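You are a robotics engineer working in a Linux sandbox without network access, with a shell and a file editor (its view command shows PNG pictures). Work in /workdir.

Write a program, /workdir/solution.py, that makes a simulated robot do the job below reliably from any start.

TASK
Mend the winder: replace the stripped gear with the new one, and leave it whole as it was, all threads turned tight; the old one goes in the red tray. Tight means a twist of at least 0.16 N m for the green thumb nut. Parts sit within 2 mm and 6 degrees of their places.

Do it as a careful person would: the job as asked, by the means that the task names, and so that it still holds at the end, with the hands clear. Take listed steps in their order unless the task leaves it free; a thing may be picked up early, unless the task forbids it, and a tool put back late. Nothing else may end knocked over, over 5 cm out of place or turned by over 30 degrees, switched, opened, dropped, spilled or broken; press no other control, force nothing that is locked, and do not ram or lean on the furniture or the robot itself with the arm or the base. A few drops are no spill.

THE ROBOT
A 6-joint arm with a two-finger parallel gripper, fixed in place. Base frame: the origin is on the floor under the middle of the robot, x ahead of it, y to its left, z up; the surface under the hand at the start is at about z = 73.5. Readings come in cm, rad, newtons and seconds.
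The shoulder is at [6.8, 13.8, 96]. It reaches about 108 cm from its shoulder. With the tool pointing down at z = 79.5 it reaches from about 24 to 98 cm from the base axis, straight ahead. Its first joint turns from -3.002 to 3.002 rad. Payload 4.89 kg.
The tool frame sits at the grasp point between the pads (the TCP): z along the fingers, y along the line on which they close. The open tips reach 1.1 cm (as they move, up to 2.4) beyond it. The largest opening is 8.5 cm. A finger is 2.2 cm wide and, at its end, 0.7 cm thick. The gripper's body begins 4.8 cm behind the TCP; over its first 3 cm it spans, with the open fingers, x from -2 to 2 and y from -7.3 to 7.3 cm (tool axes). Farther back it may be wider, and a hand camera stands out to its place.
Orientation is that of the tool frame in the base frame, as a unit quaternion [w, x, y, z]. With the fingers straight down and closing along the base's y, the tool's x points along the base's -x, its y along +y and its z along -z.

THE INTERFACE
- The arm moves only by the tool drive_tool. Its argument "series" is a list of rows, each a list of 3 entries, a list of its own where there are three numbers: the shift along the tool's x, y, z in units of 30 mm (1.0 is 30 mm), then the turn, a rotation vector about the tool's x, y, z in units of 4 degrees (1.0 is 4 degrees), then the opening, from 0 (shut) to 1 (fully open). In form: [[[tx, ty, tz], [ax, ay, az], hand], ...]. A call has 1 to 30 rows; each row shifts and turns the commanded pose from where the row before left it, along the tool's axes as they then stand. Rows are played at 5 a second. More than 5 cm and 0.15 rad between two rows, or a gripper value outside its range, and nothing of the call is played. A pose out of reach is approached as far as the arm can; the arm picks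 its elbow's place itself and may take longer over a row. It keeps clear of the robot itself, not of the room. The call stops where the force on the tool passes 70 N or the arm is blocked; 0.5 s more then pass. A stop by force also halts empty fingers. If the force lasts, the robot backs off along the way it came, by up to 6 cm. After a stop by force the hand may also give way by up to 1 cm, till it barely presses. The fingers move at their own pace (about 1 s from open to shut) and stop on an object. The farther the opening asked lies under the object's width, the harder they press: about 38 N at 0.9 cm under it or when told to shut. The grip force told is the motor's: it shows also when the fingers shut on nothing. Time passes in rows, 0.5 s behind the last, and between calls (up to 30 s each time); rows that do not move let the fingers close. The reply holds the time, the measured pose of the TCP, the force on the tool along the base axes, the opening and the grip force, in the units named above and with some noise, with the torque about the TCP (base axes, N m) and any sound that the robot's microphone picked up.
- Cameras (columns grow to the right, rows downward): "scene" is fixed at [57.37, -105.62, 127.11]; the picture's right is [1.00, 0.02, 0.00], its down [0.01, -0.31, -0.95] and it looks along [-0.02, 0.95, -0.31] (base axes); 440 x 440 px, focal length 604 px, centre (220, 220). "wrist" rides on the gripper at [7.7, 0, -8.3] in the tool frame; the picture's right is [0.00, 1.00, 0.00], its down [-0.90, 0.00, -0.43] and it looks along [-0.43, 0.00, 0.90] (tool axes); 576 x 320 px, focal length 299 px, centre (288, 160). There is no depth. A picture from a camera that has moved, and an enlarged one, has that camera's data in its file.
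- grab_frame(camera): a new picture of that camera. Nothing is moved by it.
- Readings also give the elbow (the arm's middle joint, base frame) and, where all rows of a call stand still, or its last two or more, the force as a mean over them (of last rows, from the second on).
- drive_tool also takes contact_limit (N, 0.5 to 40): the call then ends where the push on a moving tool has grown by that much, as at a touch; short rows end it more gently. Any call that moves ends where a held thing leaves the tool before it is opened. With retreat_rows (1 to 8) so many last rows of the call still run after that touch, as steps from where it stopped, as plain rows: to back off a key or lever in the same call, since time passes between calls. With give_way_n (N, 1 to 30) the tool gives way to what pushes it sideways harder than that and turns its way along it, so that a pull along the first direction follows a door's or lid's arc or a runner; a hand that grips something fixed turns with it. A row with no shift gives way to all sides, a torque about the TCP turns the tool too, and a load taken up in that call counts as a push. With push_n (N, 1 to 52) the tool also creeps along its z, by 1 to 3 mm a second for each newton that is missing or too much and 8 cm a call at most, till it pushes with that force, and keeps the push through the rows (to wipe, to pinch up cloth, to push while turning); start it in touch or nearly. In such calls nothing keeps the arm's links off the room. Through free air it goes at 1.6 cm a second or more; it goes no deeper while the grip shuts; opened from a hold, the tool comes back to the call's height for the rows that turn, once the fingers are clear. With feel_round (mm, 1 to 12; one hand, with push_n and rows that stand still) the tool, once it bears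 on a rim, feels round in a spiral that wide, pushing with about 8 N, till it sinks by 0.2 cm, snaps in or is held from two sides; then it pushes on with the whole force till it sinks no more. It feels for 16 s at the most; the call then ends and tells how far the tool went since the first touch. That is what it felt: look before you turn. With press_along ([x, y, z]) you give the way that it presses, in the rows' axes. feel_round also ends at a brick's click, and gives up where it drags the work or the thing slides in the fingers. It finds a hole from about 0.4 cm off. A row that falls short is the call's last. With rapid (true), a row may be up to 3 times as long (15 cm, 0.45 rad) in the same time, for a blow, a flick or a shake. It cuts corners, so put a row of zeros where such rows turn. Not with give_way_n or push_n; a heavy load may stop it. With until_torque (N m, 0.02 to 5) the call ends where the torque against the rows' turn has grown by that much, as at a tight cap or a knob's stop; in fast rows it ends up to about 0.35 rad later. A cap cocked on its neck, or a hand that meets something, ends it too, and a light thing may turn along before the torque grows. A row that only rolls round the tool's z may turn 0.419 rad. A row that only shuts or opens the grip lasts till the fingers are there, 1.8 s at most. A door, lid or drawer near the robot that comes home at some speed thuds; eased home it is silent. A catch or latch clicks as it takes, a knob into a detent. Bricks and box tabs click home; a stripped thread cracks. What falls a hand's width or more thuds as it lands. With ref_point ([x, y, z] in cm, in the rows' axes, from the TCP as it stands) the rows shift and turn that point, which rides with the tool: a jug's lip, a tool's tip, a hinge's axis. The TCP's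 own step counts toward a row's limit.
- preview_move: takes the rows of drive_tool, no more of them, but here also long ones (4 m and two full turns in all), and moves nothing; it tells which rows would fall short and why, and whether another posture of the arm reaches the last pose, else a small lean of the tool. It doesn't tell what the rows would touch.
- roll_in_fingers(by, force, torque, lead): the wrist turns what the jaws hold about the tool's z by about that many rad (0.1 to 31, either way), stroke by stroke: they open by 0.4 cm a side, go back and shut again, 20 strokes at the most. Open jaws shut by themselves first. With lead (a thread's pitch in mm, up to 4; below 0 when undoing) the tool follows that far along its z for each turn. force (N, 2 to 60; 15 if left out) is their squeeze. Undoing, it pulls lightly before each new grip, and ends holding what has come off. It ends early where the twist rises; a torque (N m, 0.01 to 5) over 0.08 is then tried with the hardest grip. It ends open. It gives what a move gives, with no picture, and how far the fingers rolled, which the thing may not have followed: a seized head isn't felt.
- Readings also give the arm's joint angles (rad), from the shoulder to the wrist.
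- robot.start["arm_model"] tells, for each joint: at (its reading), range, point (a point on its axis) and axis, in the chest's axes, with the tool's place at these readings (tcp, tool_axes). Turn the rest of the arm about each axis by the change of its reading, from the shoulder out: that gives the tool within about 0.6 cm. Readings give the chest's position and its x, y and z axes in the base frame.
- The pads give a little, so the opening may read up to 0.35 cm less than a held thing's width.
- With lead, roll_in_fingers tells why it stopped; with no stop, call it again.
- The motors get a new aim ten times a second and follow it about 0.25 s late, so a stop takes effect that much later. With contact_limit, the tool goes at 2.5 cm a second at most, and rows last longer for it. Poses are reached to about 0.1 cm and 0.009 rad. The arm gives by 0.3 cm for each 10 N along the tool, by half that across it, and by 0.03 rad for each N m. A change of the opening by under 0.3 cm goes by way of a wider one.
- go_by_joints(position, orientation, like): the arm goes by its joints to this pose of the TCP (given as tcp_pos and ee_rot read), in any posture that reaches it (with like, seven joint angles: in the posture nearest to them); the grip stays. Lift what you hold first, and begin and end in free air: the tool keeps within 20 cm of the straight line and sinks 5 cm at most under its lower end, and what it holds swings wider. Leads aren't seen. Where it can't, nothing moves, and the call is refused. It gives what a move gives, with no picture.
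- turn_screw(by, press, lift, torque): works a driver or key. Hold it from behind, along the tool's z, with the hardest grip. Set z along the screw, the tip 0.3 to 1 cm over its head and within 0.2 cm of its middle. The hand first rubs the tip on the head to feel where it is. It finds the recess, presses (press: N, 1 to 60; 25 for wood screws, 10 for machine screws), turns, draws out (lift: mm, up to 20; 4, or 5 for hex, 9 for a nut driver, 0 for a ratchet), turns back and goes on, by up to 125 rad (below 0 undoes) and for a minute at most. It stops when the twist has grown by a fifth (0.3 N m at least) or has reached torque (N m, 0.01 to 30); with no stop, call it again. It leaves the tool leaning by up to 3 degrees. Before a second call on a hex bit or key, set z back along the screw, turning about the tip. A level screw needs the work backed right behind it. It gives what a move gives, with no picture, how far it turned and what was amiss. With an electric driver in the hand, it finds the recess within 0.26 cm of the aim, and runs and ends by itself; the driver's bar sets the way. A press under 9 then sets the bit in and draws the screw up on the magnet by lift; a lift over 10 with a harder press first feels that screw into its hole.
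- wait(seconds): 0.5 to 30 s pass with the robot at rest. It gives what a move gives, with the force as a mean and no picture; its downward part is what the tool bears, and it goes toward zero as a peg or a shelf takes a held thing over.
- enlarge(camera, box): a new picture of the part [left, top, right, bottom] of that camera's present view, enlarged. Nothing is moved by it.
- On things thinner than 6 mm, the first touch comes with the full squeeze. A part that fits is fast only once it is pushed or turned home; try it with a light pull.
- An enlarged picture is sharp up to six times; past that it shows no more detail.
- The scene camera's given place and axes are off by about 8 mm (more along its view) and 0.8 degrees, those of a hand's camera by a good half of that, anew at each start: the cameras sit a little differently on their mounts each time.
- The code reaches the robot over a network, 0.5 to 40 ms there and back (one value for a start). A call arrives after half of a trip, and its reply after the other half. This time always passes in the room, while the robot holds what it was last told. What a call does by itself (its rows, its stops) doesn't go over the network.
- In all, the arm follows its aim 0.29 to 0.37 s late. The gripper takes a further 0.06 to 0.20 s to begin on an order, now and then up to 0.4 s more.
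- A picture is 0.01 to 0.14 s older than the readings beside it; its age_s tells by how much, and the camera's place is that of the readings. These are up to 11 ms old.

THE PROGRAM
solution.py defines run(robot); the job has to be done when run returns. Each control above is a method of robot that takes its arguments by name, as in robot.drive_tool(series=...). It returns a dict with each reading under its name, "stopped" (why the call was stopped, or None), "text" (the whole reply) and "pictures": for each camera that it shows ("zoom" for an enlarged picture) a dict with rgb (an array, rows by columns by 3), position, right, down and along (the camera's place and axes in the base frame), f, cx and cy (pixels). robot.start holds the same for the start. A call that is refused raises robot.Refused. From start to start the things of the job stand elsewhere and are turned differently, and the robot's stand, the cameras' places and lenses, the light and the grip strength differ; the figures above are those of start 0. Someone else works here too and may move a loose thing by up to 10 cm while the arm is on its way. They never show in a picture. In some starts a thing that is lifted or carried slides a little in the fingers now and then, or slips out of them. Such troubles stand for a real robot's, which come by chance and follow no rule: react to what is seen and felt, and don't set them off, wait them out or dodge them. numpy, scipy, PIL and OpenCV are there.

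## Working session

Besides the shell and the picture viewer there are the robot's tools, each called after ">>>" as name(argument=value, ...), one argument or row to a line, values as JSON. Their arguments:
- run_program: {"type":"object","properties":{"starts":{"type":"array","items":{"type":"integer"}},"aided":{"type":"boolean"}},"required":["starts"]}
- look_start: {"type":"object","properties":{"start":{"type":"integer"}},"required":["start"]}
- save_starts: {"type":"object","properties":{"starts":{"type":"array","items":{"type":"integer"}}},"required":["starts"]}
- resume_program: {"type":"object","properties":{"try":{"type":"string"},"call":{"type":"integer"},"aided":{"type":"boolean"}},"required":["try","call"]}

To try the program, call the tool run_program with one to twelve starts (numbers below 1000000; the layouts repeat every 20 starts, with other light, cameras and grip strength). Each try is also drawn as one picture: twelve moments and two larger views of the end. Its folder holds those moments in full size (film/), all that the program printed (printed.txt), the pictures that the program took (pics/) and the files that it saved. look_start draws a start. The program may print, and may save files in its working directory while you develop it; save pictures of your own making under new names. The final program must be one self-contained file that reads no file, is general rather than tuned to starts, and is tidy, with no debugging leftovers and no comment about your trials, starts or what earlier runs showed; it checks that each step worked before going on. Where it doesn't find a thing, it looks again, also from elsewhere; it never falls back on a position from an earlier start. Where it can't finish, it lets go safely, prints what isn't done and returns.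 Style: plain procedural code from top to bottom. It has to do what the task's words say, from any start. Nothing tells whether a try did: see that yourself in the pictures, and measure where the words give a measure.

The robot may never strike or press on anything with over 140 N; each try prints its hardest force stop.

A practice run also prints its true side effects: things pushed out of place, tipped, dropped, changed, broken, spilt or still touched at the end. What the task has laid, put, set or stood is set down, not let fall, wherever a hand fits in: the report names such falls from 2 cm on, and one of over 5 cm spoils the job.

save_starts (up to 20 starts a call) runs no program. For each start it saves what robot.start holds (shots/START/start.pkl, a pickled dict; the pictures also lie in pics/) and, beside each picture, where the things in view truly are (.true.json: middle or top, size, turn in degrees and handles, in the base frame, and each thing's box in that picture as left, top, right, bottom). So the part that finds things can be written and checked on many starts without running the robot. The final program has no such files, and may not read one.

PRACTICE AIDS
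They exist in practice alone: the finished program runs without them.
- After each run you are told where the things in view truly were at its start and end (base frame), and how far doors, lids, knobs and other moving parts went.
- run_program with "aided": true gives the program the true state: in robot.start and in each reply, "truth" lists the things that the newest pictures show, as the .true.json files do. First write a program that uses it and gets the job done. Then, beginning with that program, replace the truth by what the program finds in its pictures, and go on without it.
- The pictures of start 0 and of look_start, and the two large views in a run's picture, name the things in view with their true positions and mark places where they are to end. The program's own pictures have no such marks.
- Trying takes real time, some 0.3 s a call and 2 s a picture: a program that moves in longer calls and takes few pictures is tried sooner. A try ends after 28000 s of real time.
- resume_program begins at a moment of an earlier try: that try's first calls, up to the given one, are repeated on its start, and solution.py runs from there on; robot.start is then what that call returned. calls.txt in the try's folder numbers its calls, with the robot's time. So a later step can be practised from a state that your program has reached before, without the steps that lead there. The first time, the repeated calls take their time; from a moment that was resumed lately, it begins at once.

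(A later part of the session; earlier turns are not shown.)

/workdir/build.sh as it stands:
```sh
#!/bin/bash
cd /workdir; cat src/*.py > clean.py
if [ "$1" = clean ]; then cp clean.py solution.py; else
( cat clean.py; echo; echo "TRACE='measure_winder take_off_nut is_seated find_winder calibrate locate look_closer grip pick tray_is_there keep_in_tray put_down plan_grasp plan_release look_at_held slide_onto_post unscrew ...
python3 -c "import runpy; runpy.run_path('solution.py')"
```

```bash
cd /workdir && cat src/70_plan.py src/80_parts.py src/90_run.py
```

```text
# ---------------------------------------------------------------- choosing where the hand goes

def is_clear(pose, opening, part):
    """Whether the hand, at this pose, keeps off the table, the winder, the other things and what stands behind."""
    points = placed(pose, hand_points(opening))
    heights = points[:, 2] - now.table
    if heights.min() < 0.05 or (behind_post(points) - 0.3 * heights).max() > max(behind_post(pose[0]), 1) + 9:
        return False
    others = [(now.places[shape["name"]], shape["solids"]) for shape in LOOSE
              if shape is not part and shape["name"] in now.places]
    return not any(inside(placed(inverse(at), points), solids, 0.25).any()
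                   for at, solids in others + [(now.plate, BARE_WINDER)])


def awkwardness(axes):
    """Grows as the tool turns its camera from the robot's side, or leans toward the robot."""
    return 0.03 * abs(wrap(tool_yaw(axes) - now.facing)) + 0.1 * max(0.0, -axes[:, 2] @ heading(now.facing))


def first_in_reach(ways):
    """The first of these ways whose tool pose the arm can reach; None if there is none."""
    failed = []
    for way in ways:
        wrist = way.pose[0] - 25 * way.pose[1][:, 2]
        if all(np.linalg.norm(wrist - other) > 4 for other in failed):
            if in_reach(way.pose):
                return way
            failed.append(wrist)
    return None


def plan_grasp(part):
    """A way to grip the part as it lies: the usual one, or else the one that lets the hand right it best."""
    at = now.places[part["name"]]
    ways = []
    for rank, (x, z, width, depth, sides) in enumerate(part["grips"]):
        for side, pitch in product(np.arange(sides) * 2 * np.pi / sides, np.arange(-12, 12) * np.pi / 12):
            axes = at[1] @ tool_down(side) @ turn([0, pitch, 0])
            if lean_of(axes) > MOST_LEAN:
                continue
            cost = pitch ** 2 + lean_of(axes) ** 2 + 2 * axes[2, 1] ** 2 + awkwardness(axes) + 0.2 * bool(pitch or rank)
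            for aside, share in product((0, 0.6, -0.6), (1, 0.6, 0.1)):
                place = placed(at, np.array([x, 0, z])) + axes @ [aside, 0, share * depth - tip_reach(width)]
                ways.append(SimpleNamespace(pose=(place, axes), width=width, opening=min(width + 2, FULL_OPENING),
                                            cost=cost + 0.1 * rank + 0.2 * abs(aside) + 0.25 * (1 - share) ** 2))

    def fits(way):
        return all(is_clear(way.pose, opening, part)
                   and not inside(placed(compose(inverse(at), way.pose), hand_points(opening)), part["solids"]).any()
                   for opening in (way.width + 0.3, way.opening))

    return first_in_reach(filter(fits, sorted(ways, key=lambda way: way.cost)))


def plan_release(part, spot):
    """A way to stand the held part on the spot, as upright as the hand allows."""
    ways = []
    for yaw in yaw_of(now.plate[1]) + np.arange(0, 2 * np.pi, np.pi if part is CRANK else np.pi / 12):
        along = (turn_z(yaw) @ now.grip[1].T)[:, 2]
        hinge, slant = heading(bearing_of(along) + np.pi / 2), np.arccos(np.clip(-along[2], -1, 1))
        for lean in np.arange(min(slant, MOST_LEAN), -0.01, -0.06):
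            axes = turn(hinge * (slant - lean)) @ turn_z(yaw)
            place = spot - at_height(middle_of(part, (0, axes)), lowest_of(part, (0, axes)))
            for gap in (0, 0.4, 0.8):
                pose = tool_for((place + gap * UP, axes))
                ways.append(SimpleNamespace(pose=pose, cost=10 * (slant - lean) + 2 * gap + awkwardness(pose[1])))
    return first_in_reach(way for way in sorted(ways, key=lambda way: way.cost)
                          if all(is_clear(way.pose, min(now.width + more, FULL_OPENING), part) for more in (0, 1.6)))


# ---------------------------------------------------------------- handling the parts

def holding():
    return now.held is not None and abs(now.reply["opening"] - now.width) < 0.4 and now.reply["finger_force"] > 8


def held_pose():
    return compose(tool(), now.grip)


def tool_for(pose):
    """The tool's pose that brings the held part to this pose."""
    return compose(pose, inverse(now.grip))


def over_seat(part):
    return held_pose()[0][2] - seat_of(part)[0][2]


def track():
    """Notes where the held part is now; tells whether it is still held."""
    if now.held is not None:
        now.places[now.held["name"]] = held_pose()
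    return holding()


def let_go():
    """Opens the fingers a little and rises clear."""
    set_opening(max(now.reply["opening"], now.width) + 1.6)
    now.held = None
    go_to_height(max(tool()[0][2] + 2, now.table + CARRY_HEIGHT + 3.2), 1.5, contact_limit=20)


def grip(part):
    """Comes down on the part, looks once more, and shuts the fingers on it; tells whether they hold it."""
    way = plan_grasp(part)
    if way is None:
        raise Trouble(f"the fingers cannot get at the {part['name']}")
    at = now.places[part["name"]]
    on_part = compose(inverse(at), way.pose)
    forward = way.pose[1][:, 2]
    short = tip_reach(way.width) + 1.2 - ((placed(at, part["edges"][:, :3]) - way.pose[0]) @ forward).min()
    now.width = way.width
    set_opening(way.opening)
    if not travel((way.pose[0] - short * forward, way.pose[1])):
        return False
    if apart(at[0], now.post) > 0.01 and not look_again(part, 0.5):
        return False
    at = now.places[part["name"]]
    place, axes = compose(at, on_part)
    settle((place - short * forward, axes), 0.12)
    if move((place - 0.15 * forward, axes), 0.4, contact_limit=6):
        settle((place, axes))
    elif (place - tool()[0]) @ forward < 0.7:
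        move((tool()[0] - 0.12 * forward, axes), 0.1)
    else:
        return False
    set_opening(way.width - 1.2)
    now.held, now.grip = part, compose(inverse(tool()), at)
    now.grip[0][1] = inverse(on_part)[0][1]
    return holding()


def lift():
    """Raises the held part until it is clear of the winder; tells whether it came along."""
    rise = now.table + CARRY_HEIGHT - lowest_of(now.held, held_pose())
    return go_to_height(tool()[0][2] + max(rise, 0), 0.5, contact_limit=20) and holding()


def look_at_held(part):
    """Measures how the part sits in the fingers; tells whether it is there and well held."""
    if not holding():
        return False
    picture = take_picture(middle_of(part, held_pose()), 0.6 * part["radius"] + 2.0)
    poses = spun(part, compose(picture["tool"], now.grip), 0.8 if part is not CRANK else 0.5, 0.08)
    fit, score = best_fit([picture], part, poses, 0.42, 0.06, IN_FINGERS)
    if score < 0.5:
        pads = placed(picture["tool"], np.array([0, 0, 1.5]))
        swings = [turn(picture["tool"][1][:, 1] * a) for a in np.arange(-0.32, 0.33, 0.08)]
        poses = [(pads + R @ (place - pads), R @ axes) for R in swings for place, axes in poses[::2]]
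        fit, score = best_of([(fit, score), best_fit([picture], part, poses, 0.7, 0.1, IN_FINGERS, rise=0.5)])
    if score < 0.35:
        return False
    now.grip = compose(inverse(picture["tool"]), fit)
    return True


def hangs_true(part):
    """Whether the held part is upright in its usual grip."""
    _, z, width, depth, _ = part["grips"][0]
    place, axes = now.grip
    return (now.width == width and lean_of(axes) < 0.12 and place[2] < tip_reach(width) + z - depth + 0.35
            and np.linalg.norm(place[:2]) < (0.25 if part is NUT else 0.5))


def put_down(part, spots):
    """Lowers the held part on the first spot that will do and lets go; tells whether it stands upright there."""
    for spot in spots:
        way = plan_release(part, spot) if holding() else None
        if way is None:
            continue
        place, axes = way.pose
        if travel((place + 1.2 * UP, axes), 2.0) and holding():
            move((place - 1.2 * UP, axes), 0.08, contact_limit=4)
        if track() and tool()[0][2] < place[2] + 0.8:
            pose = held_pose()
            now.places[part["name"]] = at_height(pose[0], spot[2]), pose[1]
            let_go()
            return tilt_of(pose[1]) < 0.12 and look_again(part, 1.0)
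    if holding():
        raise Trouble(f"there is no room to set the {part['name']} down")
    let_go()
    return False


def roll_nut(direction, **options):
    """Turns the nut with the fingers for as long as one call lasts."""
    now.reply = now.robot.roll_in_fingers(by=31 * direction, lead=PITCH_MM * direction, **options)


def unscrew_nut():
    """Turns the gripped nut off its thread; tells whether it is in the fingers then."""
    for _ in range(6):
        roll_nut(-1, force=30)
        if holding() or now.reply["opening"] < 1:
            break
    return holding()


def pick(part):
    """Grips the part where it was last seen and lifts it; tells whether that worked."""
    on_thread = part is NUT and apart(now.places[part["name"]][0], now.post) < 0.4
    if grip(part) and (not on_thread or unscrew_nut()) and lift():
        if hangs_true(part):
            look_at_held(part)
        return True
    let_go()
    return False


def bring_over_post(part, yaw):
    """Holds the part upright just over the post's tip; tells whether it is still well held."""
    move(tool_for((now.post + CARRY_HEIGHT * UP, turn_z(yaw))), 2.0)
    for _ in range(4):
        before = now.grip
        if not (track() and look_at_held(part) and hangs_true(part)):
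            return False
        moved = np.linalg.norm(before[0] - now.grip[0]) + 2 * np.linalg.norm(turn_between(before[1], now.grip[1]))
        settle(tool_for((now.post + (POST_TIP + 0.8) * UP, turn_z(yaw))), 0.04)
        if moved < 0.12:
            break
    return True


def twist_held(angle, rise=0.0):
    place, axes = held_pose()
    move(tool_for((place + rise * UP, turn_z(angle) @ axes)), 0.1)


def slide_onto_post(part):
    """Lowers the held part down the post, feeling past what catches; tells whether it got to its seat."""
    yaw = now.key if part is CRANK else yaw_of(tool_down(now.facing) @ now.grip[1])
    if not bring_over_post(part, yaw + wrap(now.key - yaw, part["period"])):
        return False
    for twist in (0, 0, 0.05, -0.1, 0.15, -0.2):
        if twist:
            twist_held(twist, 0.15)
        go_to_height(tool()[0][2] - over_seat(part) - 0.3, 0.2, contact_limit=5)
        if holding() and over_seat(part) > 0.3:
            drive([row()] * 10, push_n=8, feel_round=3)
        if holding() and over_seat(part) > 0.3 and look_at_held(part):
            twist_held(wrap(now.key - yaw_of(held_pose()[1]), part["period"]), 0.15)
        if not holding() or over_seat(part) < 0.3:
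            break
    if not (holding() and over_seat(part) < 0.3):
        return False
    if look_at_held(part) and abs(error := wrap(now.key - yaw_of(held_pose()[1]), part["period"])) > 0.025:
        twist_held(error)
    return holding()


def screw_on_nut():
    """Sets the held nut on the post's tip and turns it home; tells whether it got tight."""
    if not bring_over_post(NUT, yaw_of(tool_down(now.facing) @ now.grip[1])):
        return False
    go_to_height(tool()[0][2] - 1.4, 0.08, contact_limit=4)
    drive([row()] * 6, push_n=4)
    for _ in range(2):
        if holding() and held_pose()[0][2] > now.table + POST_TIP - 0.25:
            drive([row()] * 10, push_n=6, feel_round=3)
    if not (track() and held_pose()[0][2] < now.table + POST_TIP - 0.25):
        return False
    now.held = None
    for _ in range(6):
        roll_nut(1, force=20, torque=NUT_TORQUE)
        if now.reply["stopped"]:
            break
    return "rose to the torque" in (now.reply["stopped"] or "")


# ---------------------------------------------------------------- the job

def measure_winder():
    """Finds the winder, calibrates the camera on it, and notes how its crank stands."""
    plate = find_winder()
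    bearing = bearing_of(plate[0])
    now.front = bearing + wrap(yaw_of(plate[1]) + np.pi / 2 - bearing, np.pi)
    now.facing = (now.front + bearing) / 2
    now.plate = calibrate(plate)
    now.post, now.table, now.key = now.plate[0], now.plate[0][2], yaw_of(now.plate[1])
    survey()
    learn_table_colour()
    crank = fit_on_post(CRANK)
    if crank is not None:
        now.key = yaw_of(crank[1])
    now.places = {part["name"]: seat_of(part) for part in (OLD_GEAR, DRUM, CRANK, NUT)}


def take_off(part):
    """Takes the part off the post and stands it on the table."""
    survey()
    for _ in range(TRIES):
        if pick(part) and put_down(part, free_spots(part)):
            return
        locate(part)
    raise Trouble(f"the {part['name']} could not be set aside")


def tray_is_there(part):
    """Carries the part over the tray; tells whether the tray is still under it."""
    place = at_height(now.places[TRAY["name"]][0], now.table + CARRY_HEIGHT)
    travel((place + hang_of(tool()[1]) * UP, tool_down(now.facing)), 2.0)
    return track() and look_again(TRAY, 1.5)


def put_in_tray(part):
    for _ in range(TRIES):
        locate(TRAY)
        if pick(part):
            if not (hangs_true(part) and tray_is_there(part)):
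                put_down(part, free_spots(part))
            elif put_down(part, [at_height(now.places[TRAY["name"]][0], now.table + TRAY["floor"])]):
                return
        locate(part)
    raise Trouble(f"the {part['name']} could not be laid in the tray")


def put_on(part):
    """Fetches the part and seats it on the post."""
    for _ in range(TRIES):
        locate(part)
        if not pick(part):
            continue
        if hangs_true(part) and (screw_on_nut() if part is NUT else slide_onto_post(part)):
            now.places[part["name"]] = seat_of(part)
            let_go()
            if is_seated(part):
                return
        elif holding() and lift():
            put_down(part, free_spots(part))
        else:
            let_go()
    raise Trouble(f"the {part['name']} did not go on")


def keep_in_tray(part):
    """Makes sure that the part still lies in the tray."""
    tray = locate(TRAY)
    if (abs(compose(inverse(tray), locate(part))[0]) > [4.5, 3.5, 1.2]).any():
        put_in_tray(part)


def give_up():
    """Lowers what is held until it rests, lets go and rises clear."""
    if holding():
        go_to_height(now.table, 0.3, contact_limit=4)
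    let_go()


def run(robot):
    now.__dict__.update(robot=robot, reply=robot.start, hand=1.0, held=None, width=0.0, mount=np.zeros(6),
                        balance=np.ones(3), table=TABLE_ABOUT, places={})
    steps = [("find the winder", measure_winder, ())]
    steps += [(f"take off the {part['name']}", take_off, (part,)) for part in (NUT, CRANK, DRUM)]
    steps += [("lay the stripped gear in the red tray", put_in_tray, (OLD_GEAR,))]
    steps += [(f"put on the {part['name']}", put_on, (part,)) for part in (NEW_GEAR, DRUM, CRANK)]
    steps += [("screw the thumb nut tight", put_on, (NUT,)), ("check the red tray", keep_in_tray, (OLD_GEAR,))]
    for k, (_, step, arguments) in enumerate(steps):
        try:
            step(*arguments)
        except (Trouble, robot.Refused) as reason:
            print(f"Stopped: {reason}. Not done: {'; '.join(words for words, _, _ in steps[k:])}.")
            give_up()
            return
    print("The winder is mended and the stripped gear lies in the red tray.")
```

```bash
cd /workdir && cat debug.py && cat ov.py && cat t_two.py && cat lg.sh && cat x/drop.py && cat x/base.py && ls runs | tail -20 && nproc
```

```text
# ================= development logging
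import pickle as _pk, time as _time
from PIL import Image as _Im
np.set_printoptions(precision=2, suppress=True, linewidth=200)
_D = SimpleNamespace(n=0, depth=0, truth={}, seen={})
def _fmt(v):
    if isinstance(v, dict): return v.get('name', 'pic')
    if isinstance(v, tuple) and len(v) == 2 and isinstance(v[1], np.ndarray) and v[1].shape == (3, 3):
        return '<%s y%.1f t%.1f>' % (np.round(v[0], 2), np.degrees(yaw_of(v[1])), np.degrees(tilt_of(v[1])))
    if isinstance(v, (tuple, list)): return '(' + ' '.join(_fmt(x) for x in v[:4]) + ')'
    if isinstance(v, SimpleNamespace): return 'way %s lean %.0f cost %.2f w %s' % (_fmt(v.pose), np.degrees(lean_of(v.pose[1])), v.cost, getattr(v, 'width', ''))
    if isinstance(v, float): return '%.2f' % v
    return str(v)
_LOG = open('log.txt', 'w', buffering=1)
def _log(*a): print('  ' * _D.depth + ' '.join(str(x) for x in a), file=_LOG)
def _trace(name):
    f = globals()[name]
    def g(*a, **k):
        _log('>', name, _fmt(a), 't=%s call=%d' % (now.reply['clock'], _D.calls)); _D.depth += 1
        if _D.depth <= 2: _pk.dump({q: _strip(v) if q == 'overview' else v for q, v in now.__dict__.items() if q != 'robot' and q != 'reply'}, open('state%03d.pkl' % _D.calls, 'wb'))
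        try: r = f(*a, **k)
        finally: _D.depth -= 1
        _log('<', name, _fmt(r)); return r
    globals()[name] = g
_TN = {'thumb nut': 'green thumb nut', 'crank': 'hand crank', 'drum': 'string drum'}
_D.quiet = 0
def _strip(p): return {q: v for q, v in p.items() if q not in ('smooth', 'field')}
def _true(shape):
    tr = _D.truth.get(_TN.get(shape['name'], shape['name']))
    return tr, 'TRUE %s foot %s y%s t%s' % (tr['centre'], tr['foot_top_z'][0], tr['yaw'], tr['tilt']) if tr else ''
def _logged(name):
    f = globals()[name]
    def g(pictures, shape, *a, **k):
        t = _time.time(); _D.quiet += 1
        try: r = f(pictures, shape, *a, **k)
        finally: _D.quiet -= 1
        if _D.quiet: return r
        _D.n += 1; tr, words = _true(shape)
        _log('fit%03d' % _D.n, name[4:] if name != 'best_fit' else '', shape['name'], _fmt(r[0]), 'score %.2f' % r[1], '%.1fs' % (_time.time() - t), words)
        _pk.dump(dict(pictures=[_strip(p) for p in pictures], fn=name, name=shape['name'], a=a if name != 'best_fit' or len(a[0]) < 200 else None, k=k, result=r, mount=now.mount, balance=now.balance,
                      truth=tr, table=now.table, post=getattr(now, 'post', None)), open('fit%03d.pkl' % _D.n, 'wb'))
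        return r
    globals()[name] = g
for _n in ('best_fit', 'fit_upright', 'fit_tumbled'): _logged(_n)
def _watch(r):
    w, x, y, z = r['ee_rot']; T = np.array(r['tcp_pos']), Rotation.from_quat([x, y, z, w]).as_matrix()
    for t in r.get('truth', []):
        if 'centre' not in t or 'yaw' not in t or t['name'] == 'wheelset': continue
        c = np.array(t['centre'], float); near = now.held is not None and _TN.get(now.held['name'], now.held['name']) == t['name'] and np.linalg.norm(c - T[0]) < 5 and r['finger_force'] > 8
        v = (near, T[1].T @ (c - T[0]) if near else c, wrap(np.radians(t['yaw']) - (tool_yaw(T[1]) if near else 0)), t.get('tilt', 0), c)
        o = _D.seen.get(t['name'])
        if o is not None and (o[0] and not near and np.linalg.norm(o[4] - c) > 0.5 or o[0] == near and (np.linalg.norm(o[1] - v[1]) > 0.2 or abs(wrap(o[2] - v[2])) > 0.05 or abs(o[3] - v[3]) > 1.5)):
            _log('!!#%d' % _D.calls, t['name'], 'in hand' if near else 'MOVED', o[1], '->', v[1], 'yaw %.0f->%.0f' % (np.degrees(o[2]), np.degrees(v[2])), 'tilt', o[3], v[3])
        _D.seen[t['name']] = v
class _Spy:
    def __init__(s, r): s.r = r; s.start = r.start; s.Refused = r.Refused
    def __getattr__(s, name):
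        def call(**k):
            r = getattr(s.r, name)(**k); _D.calls += 1
            if name in ('grab_frame', 'enlarge'): _D.truth = {t['name']: t for t in r.get('truth', []) if 'centre' in t}
            if 'tcp_pos' in r: _watch(r)
            if 'tcp_pos' in r:
                extra = [l for l in r['text'].split('\n') if l.split(':')[0] not in ('clock', 'tcp_pos', 'ee_rot', 'wrist_force', 'wrist_torque', 'opening', 'finger_force', 'joint angles', 'elbow', 'chest position', 'chest axes', "joints allow a turn about the tool's z of", 'mean force')]
                opts = {q: v for q, v in k.items() if q != 'series'}
                if extra or opts or np.linalg.norm(r['wrist_force']) > 4:
                    _log('#%d' % _D.calls, name, opts, r['tcp_pos'], 'F', r.get('mean force', r['wrist_force']), 'T', r['wrist_torque'], 'open', r['opening'], r['finger_force'], [e[:110] for e in extra])
            return r
        return call
for _n in TRACE:
    if _n in globals(): _trace(_n)
_run = run
def run(robot):
    _D.calls = 0; t = _time.time()
    try: _run(_Spy(robot))
    finally:
        print('mount', now.mount[:3], np.degrees(now.mount[3:]), 'post', getattr(now, 'post', None), 'real s', round(_time.time() - t))
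import sys,runpy,pickle,numpy as np,cv2
from PIL import Image
np.set_printoptions(precision=3,suppress=True,linewidth=170)
exec(open('/workdir/clean.py').read())
SH={s['name']:s for s in list(globals().values()) if isinstance(s,dict) and 'edges' in s}
def loadfit(f):
    d=pickle.load(open(f,'rb'));d.setdefault('pictures',[d.get('picture')]);now.mount=d['mount'];now.balance=d['balance'];now.table=d.get('table',73.5);now.post=d.get('post')
    for p in d['pictures']: p['smooth']=cv2.GaussianBlur(p['rgb'].astype('f4'),(0,0),0.9);p['field']=edge_field(p)
    return d
def overlay(p,items,k=1.0,text=''):
    im=cv2.resize(p['rgb'],None,fx=k,fy=k,interpolation=cv2.INTER_CUBIC)
    for sh,pose in items:
        e=visible_edges(p,sh,pose)
        if len(e):
            for u,v in drawn(p,e,pose)[0]: cv2.circle(im,(int((u*k-.5)*16),int((v*k-.5)*16)),10,(255,255,0),-1,cv2.LINE_AA,4)
    cv2.putText(im,text,(3,12),0,0.45,(255,60,60),1); return im
def sheet(ims,cols,out='/workdir/v/a.png'):
    ims=list(ims)+[ims[0]*0]*(-len(ims)%cols)
    Image.fromarray(np.vstack([np.hstack(ims[i:i+cols]) for i in range(0,len(ims),cols)])).save(out)
if __name__=='__main__':
    ims=[]
    for f in sys.argv[3:]:
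        d=loadfit(f);ims+=[overlay(p,[(SH[d['name']],d['result'][0])],float(sys.argv[2]),f.replace('runs/','')+' %.2f'%d['result'][1]) for p in d['pictures']]
    sheet(ims,int(sys.argv[1]))
exec(open('/workdir/ov.py').read().split("if __name__")[0])
import glob
for f in sorted(glob.glob('runs/016*/fit*.pkl')):
    d=pickle.load(open(f,'rb'))
    if d['fn']!='fit_upright' or d['result'][1]<0.4: continue
    d=loadfit(f);sh=SH[d['name']];pose=d['result'][0];out=[]
    for p in d['pictures']:
        q=refine([p],sh,pose,np.array(LEVEL),(0.14,0.1,0.06))
        q2=refine([p],sh,(at_height(pose[0],now.table),turn_z(yaw_of(pose[1]))),np.array(LEVEL),(0.25,0.14,0.1,0.06))
        out.append('%.2f->%.2f d%s | flat %.2f %s'%(agreement(p,sh,pose),agreement(p,sh,q),np.round(q[0]-pose[0],2)[:2],agreement(p,sh,q2),np.round(q2[0]-d['truth']['centre'],2)[:2]))
    print(f[9:-4],d['name'][:8],'z%.2f'%(pose[0][2]-now.table),'  '.join(out))
#!/bin/bash
# condensed log
grep -vE "^\s*(< (grip True|look_at_held True|bring_over_post True|pick True|put_down True|is_seated True|slide_onto_post True|tray_is_there True|unscrew_nut True|look_closer|locate|take_off|put_on|put_in_tray|calibrate|find_winder|measure|keep|screw_on_nut True)|> (grip|plan_|look_at_held|is_seated|bring_over_post|look_closer|calibrate|find_winder|tray_is))" $1/log.txt | grep -v "fit0..  winder" | grep -vE "#[0-9]+ drive_tool \{'contact_limit': (6|10|20)\}.*\[\]$" | sed -E "s/drive_tool //; s/'stopped in row ([0-9]+): the force on the tool changed[^']*'/TOUCH\1/; s/contact_limit/cl/; s/the tool went since the first touch/went/; s/: it sank and bears again[^']*/ SANK/; s/ T \[[^]]*\]//; s/  +/ /g; s/roll_in_fingers \{[^}]*\}/roll/" | cut -c1-170

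import glob as _glob
def _state(robot, folder, call):
    f = [g for g in sorted(_glob.glob('/workdir/runs/%s/state*.pkl' % folder)) if int(g[-7:-4]) <= call][-1]
    d = _pk.load(open(f, 'rb'))
    SH = {s['name']: s for s in list(globals().values()) if isinstance(s, dict) and 'edges' in s and 'name' in s}
    if d.get('held'): d['held'] = SH[d['held']['name']]
    if 'stack' in d: d['stack'] = [SH[p['name']] if isinstance(p, dict) else p for p in d['stack']]
    if 'overview' in d:
        p = d['overview']; p['smooth'] = cv2.GaussianBlur(p['rgb'].astype('f4'), (0, 0), 0.9); p['field'] = edge_field(p)
    now.__dict__.update(d, robot=robot, reply=robot.start); _D.calls = call
def show(tag):
    r=now.reply; print(tag, r['clock'], r['tcp_pos'], 'yaw %.1f' % np.degrees(tool_yaw(tool()[1])), 'F', r.get('mean force', r['wrist_force']), r['wrist_torque'], r['opening'], r['stopped'])
def truth(name):
    return [(t['centre'], t['yaw'], t['tilt']) for t in now.reply.get('truth', []) if t['name'] == name and 'centre' in t]
# deliberate drops over the winder
_rng = None; _todo = {}
def _drop(part):
    u, v = _rng.uniform(-4, 11), _rng.uniform(-5.5, 2)
    if abs(u) < 2.5 and abs(v) < 2.5 and _rng.random() < 0.6: v = -3.5
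    place, axes = tool()
    p = by_winder(u, v)
    move((at_height(p, place[2] + 0.5), turn(np.r_[_rng.normal(0, 0.08, 2), 0]) @ axes), 2.0)
    _log('*** DROP', part['name'], 'at u %.1f v %.1f' % (u, v)); track()
    h = now.hand; set_opening(now.width + 1.0); now.hand = h; drive([row()]); drive([row()] * 6)
_pick = pick
def pick(part):
    global _rng
    if _rng is None:
        _rng = np.random.default_rng(int(abs(now.mount).sum() * 1e6))
        for name, visits in (('thumb nut', 2), ('crank', 2), ('drum', 2), ('stripped gear', 1), ('new gear', 1)):
            _todo[name] = int(_rng.integers(visits))
    ok = _pick(part)
    if ok and hangs_true(part) and (now.step == 'on' or apart(held_pose()[0], now.post) < 1):
        if _todo[part['name']] == (1 if now.step == 'on' and part is not NEW_GEAR else 0):
            _todo[part['name']] = -1; _drop(part)
    return ok
def _step(name, tag):
    f = globals()[name]
    def g(*a): now.step = tag; return f(*a)
    globals()[name] = g
_step('take_off', 'off'); _step('put_in_tray', 'off'); _step('put_on', 'on')

import glob as _glob
def _state(robot, folder, call):
    f = [g for g in sorted(_glob.glob('/workdir/runs/%s/state*.pkl' % folder)) if int(g[-7:-4]) <= call][-1]
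    d = _pk.load(open(f, 'rb'))
    SH = {s['name']: s for s in list(globals().values()) if isinstance(s, dict) and 'edges' in s and 'name' in s}
    if d.get('held'): d['held'] = SH[d['held']['name']]
    if 'stack' in d: d['stack'] = [SH[p['name']] if isinstance(p, dict) else p for p in d['stack']]
    if 'overview' in d:
        p = d['overview']; p['smooth'] = cv2.GaussianBlur(p['rgb'].astype('f4'), (0, 0), 0.9); p['field'] = edge_field(p)
    now.__dict__.update(d, robot=robot, reply=robot.start); _D.calls = call
def show(tag):
    r=now.reply; print(tag, r['clock'], r['tcp_pos'], 'yaw %.1f' % np.degrees(tool_yaw(tool()[1])), 'F', r.get('mean force', r['wrist_force']), r['wrist_torque'], r['opening'], r['stopped'])
def truth(name):
    return [(t['centre'], t['yaw'], t['tilt']) for t in now.reply.get('truth', []) if t['name'] == name and 'centre' in t]
012_start11
012_start12
012_start13
012_start14
012_start15
012_start4
012_start5
012_start6
012_start7
012_start8
012_start9
013_start0
014_start0
015_start0
016_start11
016_start16
016_start17
016_start18
016_start19
016_start8
2
```

```bash
cd /workdir && ./build.sh && time python3 t_two.py; ./lg.sh runs/016_start16 | tail -60
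```

```text
start11/fit022 red tray z0.16 0.84->0.85 d[-0.   -0.01] | flat 0.88 [-0.18  0.05]  0.82->0.82 d[0.   0.01] | flat 0.80 [-0.24  0.19]
start11/fit026 new gear z-0.24 0.83->0.83 d[-0.  0.] | flat 0.83 [-0.15  0.01]  0.24->0.25 d[ 0.   -0.04] | flat 0.81 [ 0.02 -0.1 ]
start11/fit034 drum z-0.26 0.79->0.79 d[-0.01  0.  ] | flat 0.79 [-0.15 -0.05]  0.46->0.46 d[0.01 0.  ] | flat 0.68 [ 0.03 -0.05]
start11/fit041 crank z-0.02 0.75->0.87 d[-0.12  0.12] | flat 0.87 [ 0.19 -0.22]  0.94->0.94 d[ 0.01 -0.01] | flat 0.94 [ 0.33 -0.36]
start11/fit049 crank z0.04 0.76->0.88 d[-0.11  0.11] | flat 0.87 [ 0.16 -0.23]  0.93->0.94 d[ 0.04 -0.03] | flat 0.94 [ 0.33 -0.37]
start11/fit055 thumb nu z-0.27 0.52->0.73 d[-0.08 -0.01] | flat 0.89 [-0.18  0.02]  0.45->0.53 d[0.1  0.02] | flat 0.89 [ 0.04 -0.09]
start11/fit061 red tray z-0.29 0.80->0.80 d[ 0.02 -0.04] | flat 0.77 [0.17 0.1 ]  0.86->0.86 d[-0.01  0.01] | flat 0.82 [0.14 0.04]
start11/fit062 stripped z0.15 0.79->0.80 d[-0.02 -0.  ] | flat 0.80 [ 0.06 -0.12]  0.24->0.22 d[ 0.01 -0.04] | flat 0.21 [ 0.07 -0.08]
start16/fit019 crank z-0.26 0.87->0.88 d[ 0.03 -0.03] | flat 0.88 [ 0.13 -0.33]  0.92->0.92 d[-0.02  0.02] | flat 0.92 [ 0.04 -0.39]
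start17/fit022 red tray z0.32 0.70->0.70 d[-0.01  0.01] | flat 0.68 [-0.32 -0.06]  0.77->0.76 d[-0.04 -0.02] | flat 0.72 [-0.4  -0.09]
start17/fit026 new gear z-0.08 0.86->0.86 d[ 0.01 -0.  ] | flat 0.86 [-0.04  0.  ]  0.82->0.82 d[-0.01  0.  ] | flat 0.82 [-0.07 -0.04]
start17/fit033 drum z0.00 0.73->0.74 d[ 0. -0.] | flat 0.73 [ 0.04 -0.03]  0.72->0.72 d[-0.  0.] | flat 0.72 [ 0.03 -0.02]
start17/fit039 crank z-0.11 0.89->0.89 d[-0.01  0.01] | flat 0.89 [ 0.29 -0.25]  0.94->0.94 d[ 0.01 -0.01] | flat 0.94 [ 0.31 -0.32]
start17/fit045 thumb nu z-0.14 0.90->0.91 d[-0.02 -0.  ] | flat 0.91 [-0.07  0.  ]  0.87->0.89 d[ 0.02 -0.  ] | flat 0.89 [-0.03 -0.07]
start17/fit050 red tray z-0.18 0.93->0.93 d[-0.01 -0.01] | flat 0.91 [ 0.03 -0.08]  0.94->0.94 d[0.   0.01] | flat 0.90 [ 0.03 -0.11]
start17/fit051 stripped z0.29 0.79->0.81 d[-0.02 -0.01] | flat 0.82 [ 0.16 -0.11]  0.80->0.81 d[0.01 0.01] | flat 0.81 [0.12 0.04]
start18/fit022 red tray z-0.49 0.77->0.77 d[-0.   -0.02] | flat 0.76 [0.04 0.07]  0.85->0.85 d[ 0.02 -0.02] | flat 0.66 [0.03 0.09]
start18/fit026 new gear z-0.14 0.78->0.79 d[ 0.01 -0.  ] | flat 0.80 [0.03 0.09]  0.19->0.42 d[-0.07  0.  ] | flat 0.09 [0.12 0.07]
start18/fit030 new gear z-0.04 0.47->0.79 d[0.11 0.  ] | flat 0.80 [-0.01  0.05]  0.79->0.79 d[-0.01 -0.  ] | flat 0.79 [-0.13  0.02]
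start18/fit036 drum z-0.20 0.47->0.47 d[-0.01  0.01] | flat 0.71 [0.03 0.08]  0.67->0.66 d[-0.01  0.  ] | flat 0.65 [-0.13  0.05]
start18/fit044 crank z-0.22 0.81->0.88 d[ 0.08 -0.08] | flat 0.87 [ 0.28 -0.3 ]  0.92->0.93 d[-0.01  0.01] | flat 0.93 [ 0.15 -0.31]
start18/fit050 thumb nu z-0.12 0.87->0.87 d[0.01 0.  ] | flat 0.88 [0.12 0.05]  0.26->0.35 d[-0.06 -0.  ] | flat 0.87 [-0.1   0.01]
start18/fit056 red tray z-0.46 0.75->0.74 d[-0.01 -0.01] | flat 0.73 [0.03 0.04]  0.81->0.82 d[0.01 0.01] | flat 0.65 [-0.01  0.08]
start18/fit057 stripped z0.30 0.66->0.75 d[0.04 0.01] | flat 0.77 [0.17 0.01]  0.29->0.56 d[-0.08 -0.04] | flat 0.78 [-0.05  0.06]
start19/fit022 red tray z-0.44 0.76->0.78 d[-0.02 -0.04] | flat 0.80 [0.13 0.13]  0.83->0.82 d[ 0.   -0.03] | flat 0.74 [0.09 0.15]
start19/fit026 new gear z-0.08 0.83->0.85 d[ 0.04 -0.01] | flat 0.85 [-0.05  0.08]  0.81->0.83 d[-0.02  0.01] | flat 0.83 [-0.13  0.06]
start19/fit032 drum z-0.10 0.69->0.74 d[ 0.03 -0.01] | flat 0.73 [0.02 0.08]  0.70->0.68 d[-0.01 -0.  ] | flat 0.68 [-0.02  0.04]
start19/fit041 crank z-0.11 0.90->0.90 d[ 0.03 -0.02] | flat 0.90 [ 0.25 -0.27]  0.92->0.93 d[-0.02  0.01] | flat 0.93 [ 0.18 -0.29]
start19/fit047 thumb nu z-0.11 0.87->0.89 d[ 0.02 -0.  ] | flat 0.89 [-0.01  0.09]  0.85->0.87 d[-0.02  0.  ] | flat 0.87 [-0.06  0.04]
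start19/fit052 red tray z-0.49 0.75->0.75 d[-0.  0.] | flat 0.77 [0.28 0.3 ]  0.75->0.74 d[0.02 0.  ] | flat 0.59 [0.24 0.38]
start19/fit053 stripped z0.27 0.80->0.82 d[0.02 0.01] | flat 0.81 [0.15 0.05]  0.77->0.80 d[-0.02 -0.01] | flat 0.80 [0.05 0.17]
start8/fit023 red tray z0.05 0.88->0.92 d[ 0.02 -0.03] | flat 0.95 [-0.06 -0.1 ]  0.70->0.69 d[-0.02  0.02] | flat 0.70 [-0.16  0.02]
start8/fit027 new gear z-0.14 0.57->0.76 d[-0.06  0.03] | flat 0.82 [-0.23 -0.12]  0.59->0.71 d[ 0.06 -0.02] | flat 0.82 [-0.1  -0.23]
start8/fit031 new gear z-0.20 0.84->0.84 d[-0.  0.] | flat 0.84 [-0.13 -0.09]  0.26->0.26 d[-0.   -0.01] | flat 0.82 [ 0.04 -0.15]
start8/fit038 drum z-0.24 0.75->0.75 d[0. 0.] | flat 0.73 [-0.17 -0.07]  0.45->0.44 d[-0.   -0.02] | flat 0.69 [ 0.   -0.09]
start8/fit045 crank z0.13 0.64->0.68 d[-0.03  0.03] | flat 0.88 [ 0.08 -0.34]  0.93->0.94 d[ 0.03 -0.03] | flat 0.94 [ 0.29 -0.46]
start8/fit051 thumb nu z-0.15 0.90->0.90 d[-0. -0.] | flat 0.90 [-0.15 -0.05]  0.33->0.35 d[ 0.02 -0.01] | flat 0.90 [ 0.02 -0.14]
start8/fit057 thumb nu z-0.22 0.89->0.90 d[-0.01  0.  ] | flat 0.88 [-0.15 -0.01]  0.33->0.35 d[ 0.03 -0.01] | flat 0.89 [ 0.02 -0.13]
start8/fit065 thumb nu z-0.10 0.89->0.89 d[-0.01  0.  ] | flat 0.89 [-0.16 -0.02]  0.34->0.34 d[ 0.01 -0.02] | flat 0.88 [ 0.01 -0.13]
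start8/fit073 red tray z-0.21 0.79->0.80 d[-0.01 -0.01] | flat 0.74 [-0.13  0.16]  0.76->0.81 d[-0.    0.05] | flat 0.77 [-0.26  0.31]
start8/fit074 stripped z0.14 0.78->0.78 d[-0. -0.] | flat 0.78 [ 0.   -0.18]  0.17->0.19 d[ 0.01 -0.01] | flat 0.18 [-0.03 -0.16]
> measure_winder () t=0.0 call=0
 fit015 crank <[74.11 -7.94 81.81] y-44.9 t0.7> score 0.60 6.5s TRUE [73.8, -7.6, 83.6] foot 81.9 y-45.0 t0
> take_off (thumb nut) t=43.1 call=30
 > pick (thumb nut) t=48.1 call=33
 < plan_grasp way <[74.09 -7.95 85.52] y-164.9 t180.0> lean 0 cost 0.00 w 2.6
 > unscrew_nut () t=65.0 call=45
 !!#46 green thumb nut MOVED [74.1 -7.9 83.5] -> [74.1 -7.9 83.8] yaw -45->-104 tilt 0 0
 #46 roll [74.09, -7.95, 85.86] F [0.06, 0.14, -0.23] open 3.84 0.1 ['fingers rolled: -11.537', 'strokes: 6']
 !!#47 green thumb nut MOVED [74.1 -7.9 83.8] -> [74.1 -7.9 84. ] yaw -104->-104 tilt 0 0
 #47 roll [74.11, -7.96, 86.07] F [0.01, -0.01, -0.06] open 3.84 0.2 ['fingers rolled: -12.566', 'strokes: 5']
 !!#48 green thumb nut MOVED [74.1 -7.9 84. ] -> [74.1 -7.9 84.3] yaw -104->-104 tilt 0 0
 #48 roll [74.14, -7.95, 86.37] F [0.01, -0.01, 0.06] open 3.84 0.1 ['fingers rolled: -12.566', 'strokes: 5']
 #49 roll [74.14, -7.95, 86.89] F [1.2, 0.7, -0.1] open 2.61 48.6 ['fingers rolled: -3.142', 'strokes: 2', 'stopped: it has come off its thread and is still held']
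 fit016 thumb nut <[74.24 -7.98 86.14] y76.0 t1.5> score 0.79 0.3s TRUE [74.2, -7.9, 86.8] foot 86.1 y76.0 t1
 > put_down (thumb nut ([ 65.97 -16.09 73.52] [ 61.01 -11.15 73.52] [ 71.28 -21.39 73.52] [62.06 -0.89 73.52])) t=279.0 call=51
 < plan_release way <[ 66.09 -16.05 76.35] y-165.2 t178.8> lean 1 cost 0.00 w 
 #55 {'cl': 4} [66.07, -16.08, 76.38] F [-0.8, -1.4, 0.2] open 2.61 49.1 [TOUCH18]
 fit017 thumb nut <[ 65.94 -16.12 73.52] y-44.9 t0.3> score 0.88 0.5s TRUE [66.0, -16.1, 74.2] foot 73.5 y-45.0 t0
> take_off (crank) t=302.1 call=59
 > pick (crank) t=307.6 call=64
 < plan_grasp way <[74.09 -7.95 84.46] y135.1 t180.0> lean 0 cost 0.03 w 3.0
 fit018 crank <[74.15 -7.9 86.23] y-45.4 t0.7> score 0.84 0.8s TRUE [73.8, -7.6, 88.0] foot 86.3 y-45.0 t0
 > put_down (crank ([ 74.82 -24.92 73.52] [57.11 -5.85 73.52] [58.87 2.29 73.52] [ 79.07 -30.57 73.52])) t=324.8 call=75
 < plan_release way <[ 74.83 -24.86 76.06] y135.2 t178.8> lean 1 cost 0.04 w 
 !!#77 hand crank MOVED [0.35 0.02 0.8 ] -> [ 79. -25. 75.2] yaw 0->-65 tilt 0 0
 #77 {} [74.76, -22.64, 88.77] F [0.1, -0.7, -0.1] open 1.85 0.0 ['stopped in row 10: the held thing left the tool; the commanded pose is now the measured one']
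 < put_down False
 > locate (crank) t=332.4 call=80
 fit019 upright crank <[ 79.18 -25.39 73.26] y-65.6 t1.2> score 0.89 12.6s TRUE [79.0, -25.0, 75.2] foot 73.5 y-65.0 t0
 > pick (crank) t=343.6 call=91
 < plan_grasp way <[ 79.18 -25.39 76.06] y114.4 t180.0> lean 0 cost 0.04 w 3.0
 fit020 crank <[ 79.13 -25.31 73.52] y-65.3 t0.0> score 0.89 0.3s TRUE [79.0, -25.0, 75.2] foot 73.5 y-65.0 t0
 fit021 crank <[ 79.09 -25.45 86.21] y-65.3 t0.4> score 0.85 1.0s TRUE [78.9, -25.1, 88.0] foot 86.3 y-65.0 t0
 > put_down (crank ([57.11 -5.85 73.52] [59.22 2.64 73.52] [52.51 -0.55 73.52] [ 69.52 -26.69 73.52])) t=383.8 call=107
 < plan_release way <[57.12 -5.83 76.15] y135.4 t179.6> lean 0 cost 0.03 w 
 #111 {'cl': 4} [57.16, -5.92, 76.07] F [-0.1, 0.6, -1.2] open 2.98 48.7 [TOUCH19]
 fit022 crank <[57.09 -5.88 73.52] y-44.9 t0.4> score 0.93 0.7s TRUE [56.9, -5.6, 75.2] foot 73.5 y-45.0 t0
> take_off (drum) t=407.5 call=115
 > pick (drum) t=413.9 call=120
 < plan_grasp way <[74.09 -7.95 81. ] y-164.9 t180.0> lean 0 cost 0.00 w 4.2
 fit023 drum <[74.21 -7.62 86.32] y-76.8 t1.5> score 0.18 0.6s TRUE [74.0, -8.0, 86.6] foot 84.6 y-41.0 t1
 fit024 drum <[73.64 -8.14 86.43] y-48.9 t9.1> score 0.22 2.9s TRUE [74.0, -8.0, 86.6] foot 84.6 y-41.0 t1
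 < look_at_held False
 > put_down (drum ([62.76 -0.18 73.52] [ 71.63 -21.74 73.52] [ 76.24 -27.04 73.52] [ 58.19 -15.39 73.52])) t=433.2 call=131
 < plan_release way <[62.77 -0.19 76.02] y-165.0 t179.7> lean 0 cost 0.00 w 
 !!#134 string drum in hand [ 0.02 -0.02 2.22] -> [ 0.08 -0.06 2.28] yaw -56->-45 tilt 1 1
 #134 {'cl': 10} [62.96, -0.34, 77.78] F [0.0, -0.5, 0.5] open 4.03 43.6 [TOUCH13]
 < plan_release way <[ 71.64 -21.75 76.02] y-165.0 t179.7> lean 0 cost 0.00 w 
 #138 {'cl': 10} [71.5, -21.76, 77.75] F [0.3, -1.2, 0.4] open 4.03 43.3 [TOUCH13]
 < plan_release way <[ 76.25 -27.04 76.02] y-165.0 t179.7> lean 0 cost 0.00 w 
 #142 {'cl': 10} [76.28, -26.89, 77.73] F [-1.62, 0.67, 9.68] open 4.03 43.4 [TOUCH14]
 < plan_release way <[ 58.2 -15.4 76.02] y-165.0 t179.7> lean 0 cost 0.00 w 
 #146 {'cl': 10} [58.31, -15.37, 77.73] F [-1.0, 0.2, 0.6] open 4.03 43.5 [TOUCH13]
> give_up () t=476.7 call=146
 #147 {'cl': 4} [58.3, -15.36, 77.73] F [-0.1, 0.4, -0.1] open 4.03 43.9 [TOUCH2]
< give_up None
real	0m17.975s
user	0m17.084s
sys	0m0.311s
```

```bash
cd /workdir && for s in 11 17 18 19 8 16; do echo $s; grep "< calibrate" runs/016_start$s/log.txt; grep mount runs/016_start$s/printed.txt; grep "fit0..  winder" runs/016_start$s/log.txt | awk '{print $3,$4,$5,$6,$7,$8,$9,$10,$11,$12}' | tail -12 | awk 'NR%2==0'; done
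```

```text
11
  < calibrate <[67.07 -7.89 73.55] y-45.6 t0.0>
mount [ 0.03 -0.04 -0.04] [-0.12 -0.11  0.37] post [67.07 -7.89 73.55] real s 1868
<[67.02 -7.88 73.47] y-45.3 t0.5> score 0.77 0.3s  
<[67.07 -7.87 73.46] y-45.2 t0.2> score 0.80 0.9s  
<[67.09 -7.91 73.55] y-45.3 t1.0> score 0.68 0.4s  
<[67.03 -7.87 73.54] y-45.2 t0.6> score 0.83 1.0s  
<[67. -7.92 73.53] y-45.2 t0.1> score 0.79 1.0s  
<[67.02 -7.91 73.46] y-45.3 t0.4> score 0.69 0.4s  
17
  < calibrate <[63.51  9.73 73.53] y-45.1 t0.0>
mount [-0.18 -0.07 -0.28] [-0.59 -0.02  0.34] post [63.51  9.73 73.53] real s 1127
<[63.47 9.47 73.19] y-44.8 t1.0> score 0.78 0.4s  
<[63.27 9.67 73.21] y-44.7 t0.4> score 0.80 0.7s  
<[63.38 9.91 73.33] y-44.8 t1.0> score 0.64 0.8s  
<[63.19 9.69 73.3 ] y-44.6 t0.5> score 0.82 0.4s 
<[63.52 9.49 73.22] y-44.8 t0.5> score 0.81 0.4s  
<[63.65 9.56 73.26] y-44.8 t1.3> score 0.72 0.4s  
18
  < calibrate <[59.94 -0.87 73.59] y-44.6 t0.0>
mount [-0.31 -0.19 -0.28] [-0.1   0.32 -0.17] post [59.94 -0.87 73.59] real s 1681
<[59.75 -0.9 73.39] y-44.8 t0.7> score 0.71 0.4s  
<[59.87 -0.68 73.32] y-44.7 t0.3> score 0.80 0.4s  
<[60.1 -0.71 73.34] y-44.8 t0.5> score 0.66 0.8s  
<[59.78 -0.65 73.41] y-44.7 t0.3> score 0.83 0.4s  
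<[59.8 -0.85 73.34] y-44.8 t0.8> score 0.82 0.5s  
<[59.82 -1.04 73.35] y-44.8 t0.2> score 0.68 0.3s  
19
  < calibrate <[67.01 -0.83 73.54] y-44.8 t0.0>
mount [-0.59 -0.06  1.05] [-0.29 -0.21 -0.2 ] post [67.01 -0.83 73.54] real s 1039
<[66.59 -1.38 74.52] y-45.1 t0.5> score 0.74 0.4s  
<[66.41 -0.55 74.55] y-45.0 t0.3> score 0.76 0.4s  
<[67.04 -0.14 74.65] y-45.1 t1.1> score 0.63 0.4s  
<[66.67 -0.77 74.74] y-44.9 t0.5> score 0.82 0.9s  
<[66.45 -1.54 74.35] y-45.1 t0.2> score 0.81 0.6s  
<[67.1 -1.48 74.54] y-45.0 t0.3> score 0.70 0.4s  
8
  < calibrate <[70.59 -4.37 73.54] y-45.5 t0.0>
mount [0.58 0.52 0.55] [0.54 0.04 0.13] post [70.59 -4.37 73.54] real s 3337
<[71.2 -4.16 74.12] y-45.4 t0.5> score 0.79 0.4s  
<[70.96 -4.91 74.14] y-45.4 t0.7> score 0.79 0.8s  
<[70.23 -4.93 74.09] y-45.5 t0.4> score 0.66 0.4s  
<[71.13 -4.94 73.92] y-45.5 t0.8> score 0.82 1.0s  
<[71.06 -4.26 74.25] y-45.1 t0.8> score 0.80 0.4s  
<[70.85 -3.76 74.16] y-45.4 t1.2> score 0.74 0.5s  
16
  < calibrate <[74.09 -7.95 73.52] y-44.9 t0.0>
mount [ 0.11  0.29 -0.41] [ 0.05 -0.06  0.03] post [74.09 -7.95 73.52] real s 530
<[74.34 -8.08 73.11] y-44.9 t0.2> score 0.74 0.6s  
<[74.04 -8.24 73.09] y-44.8 t0.2> score 0.80 0.4s  
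<[73.8 -7.99 73.16] y-45.0 t1.1> score 0.66 0.8s  
<[73.94 -8.18 73.11] y-44.9 t0.8> score 0.84 0.4s  
<[74.41 -7.99 73.12] y-44.8 t0.5> score 0.77 0.4s  
<[74.36 -7.84 73.06] y-44.9 t0.3> score 0.71 0.3s  
```

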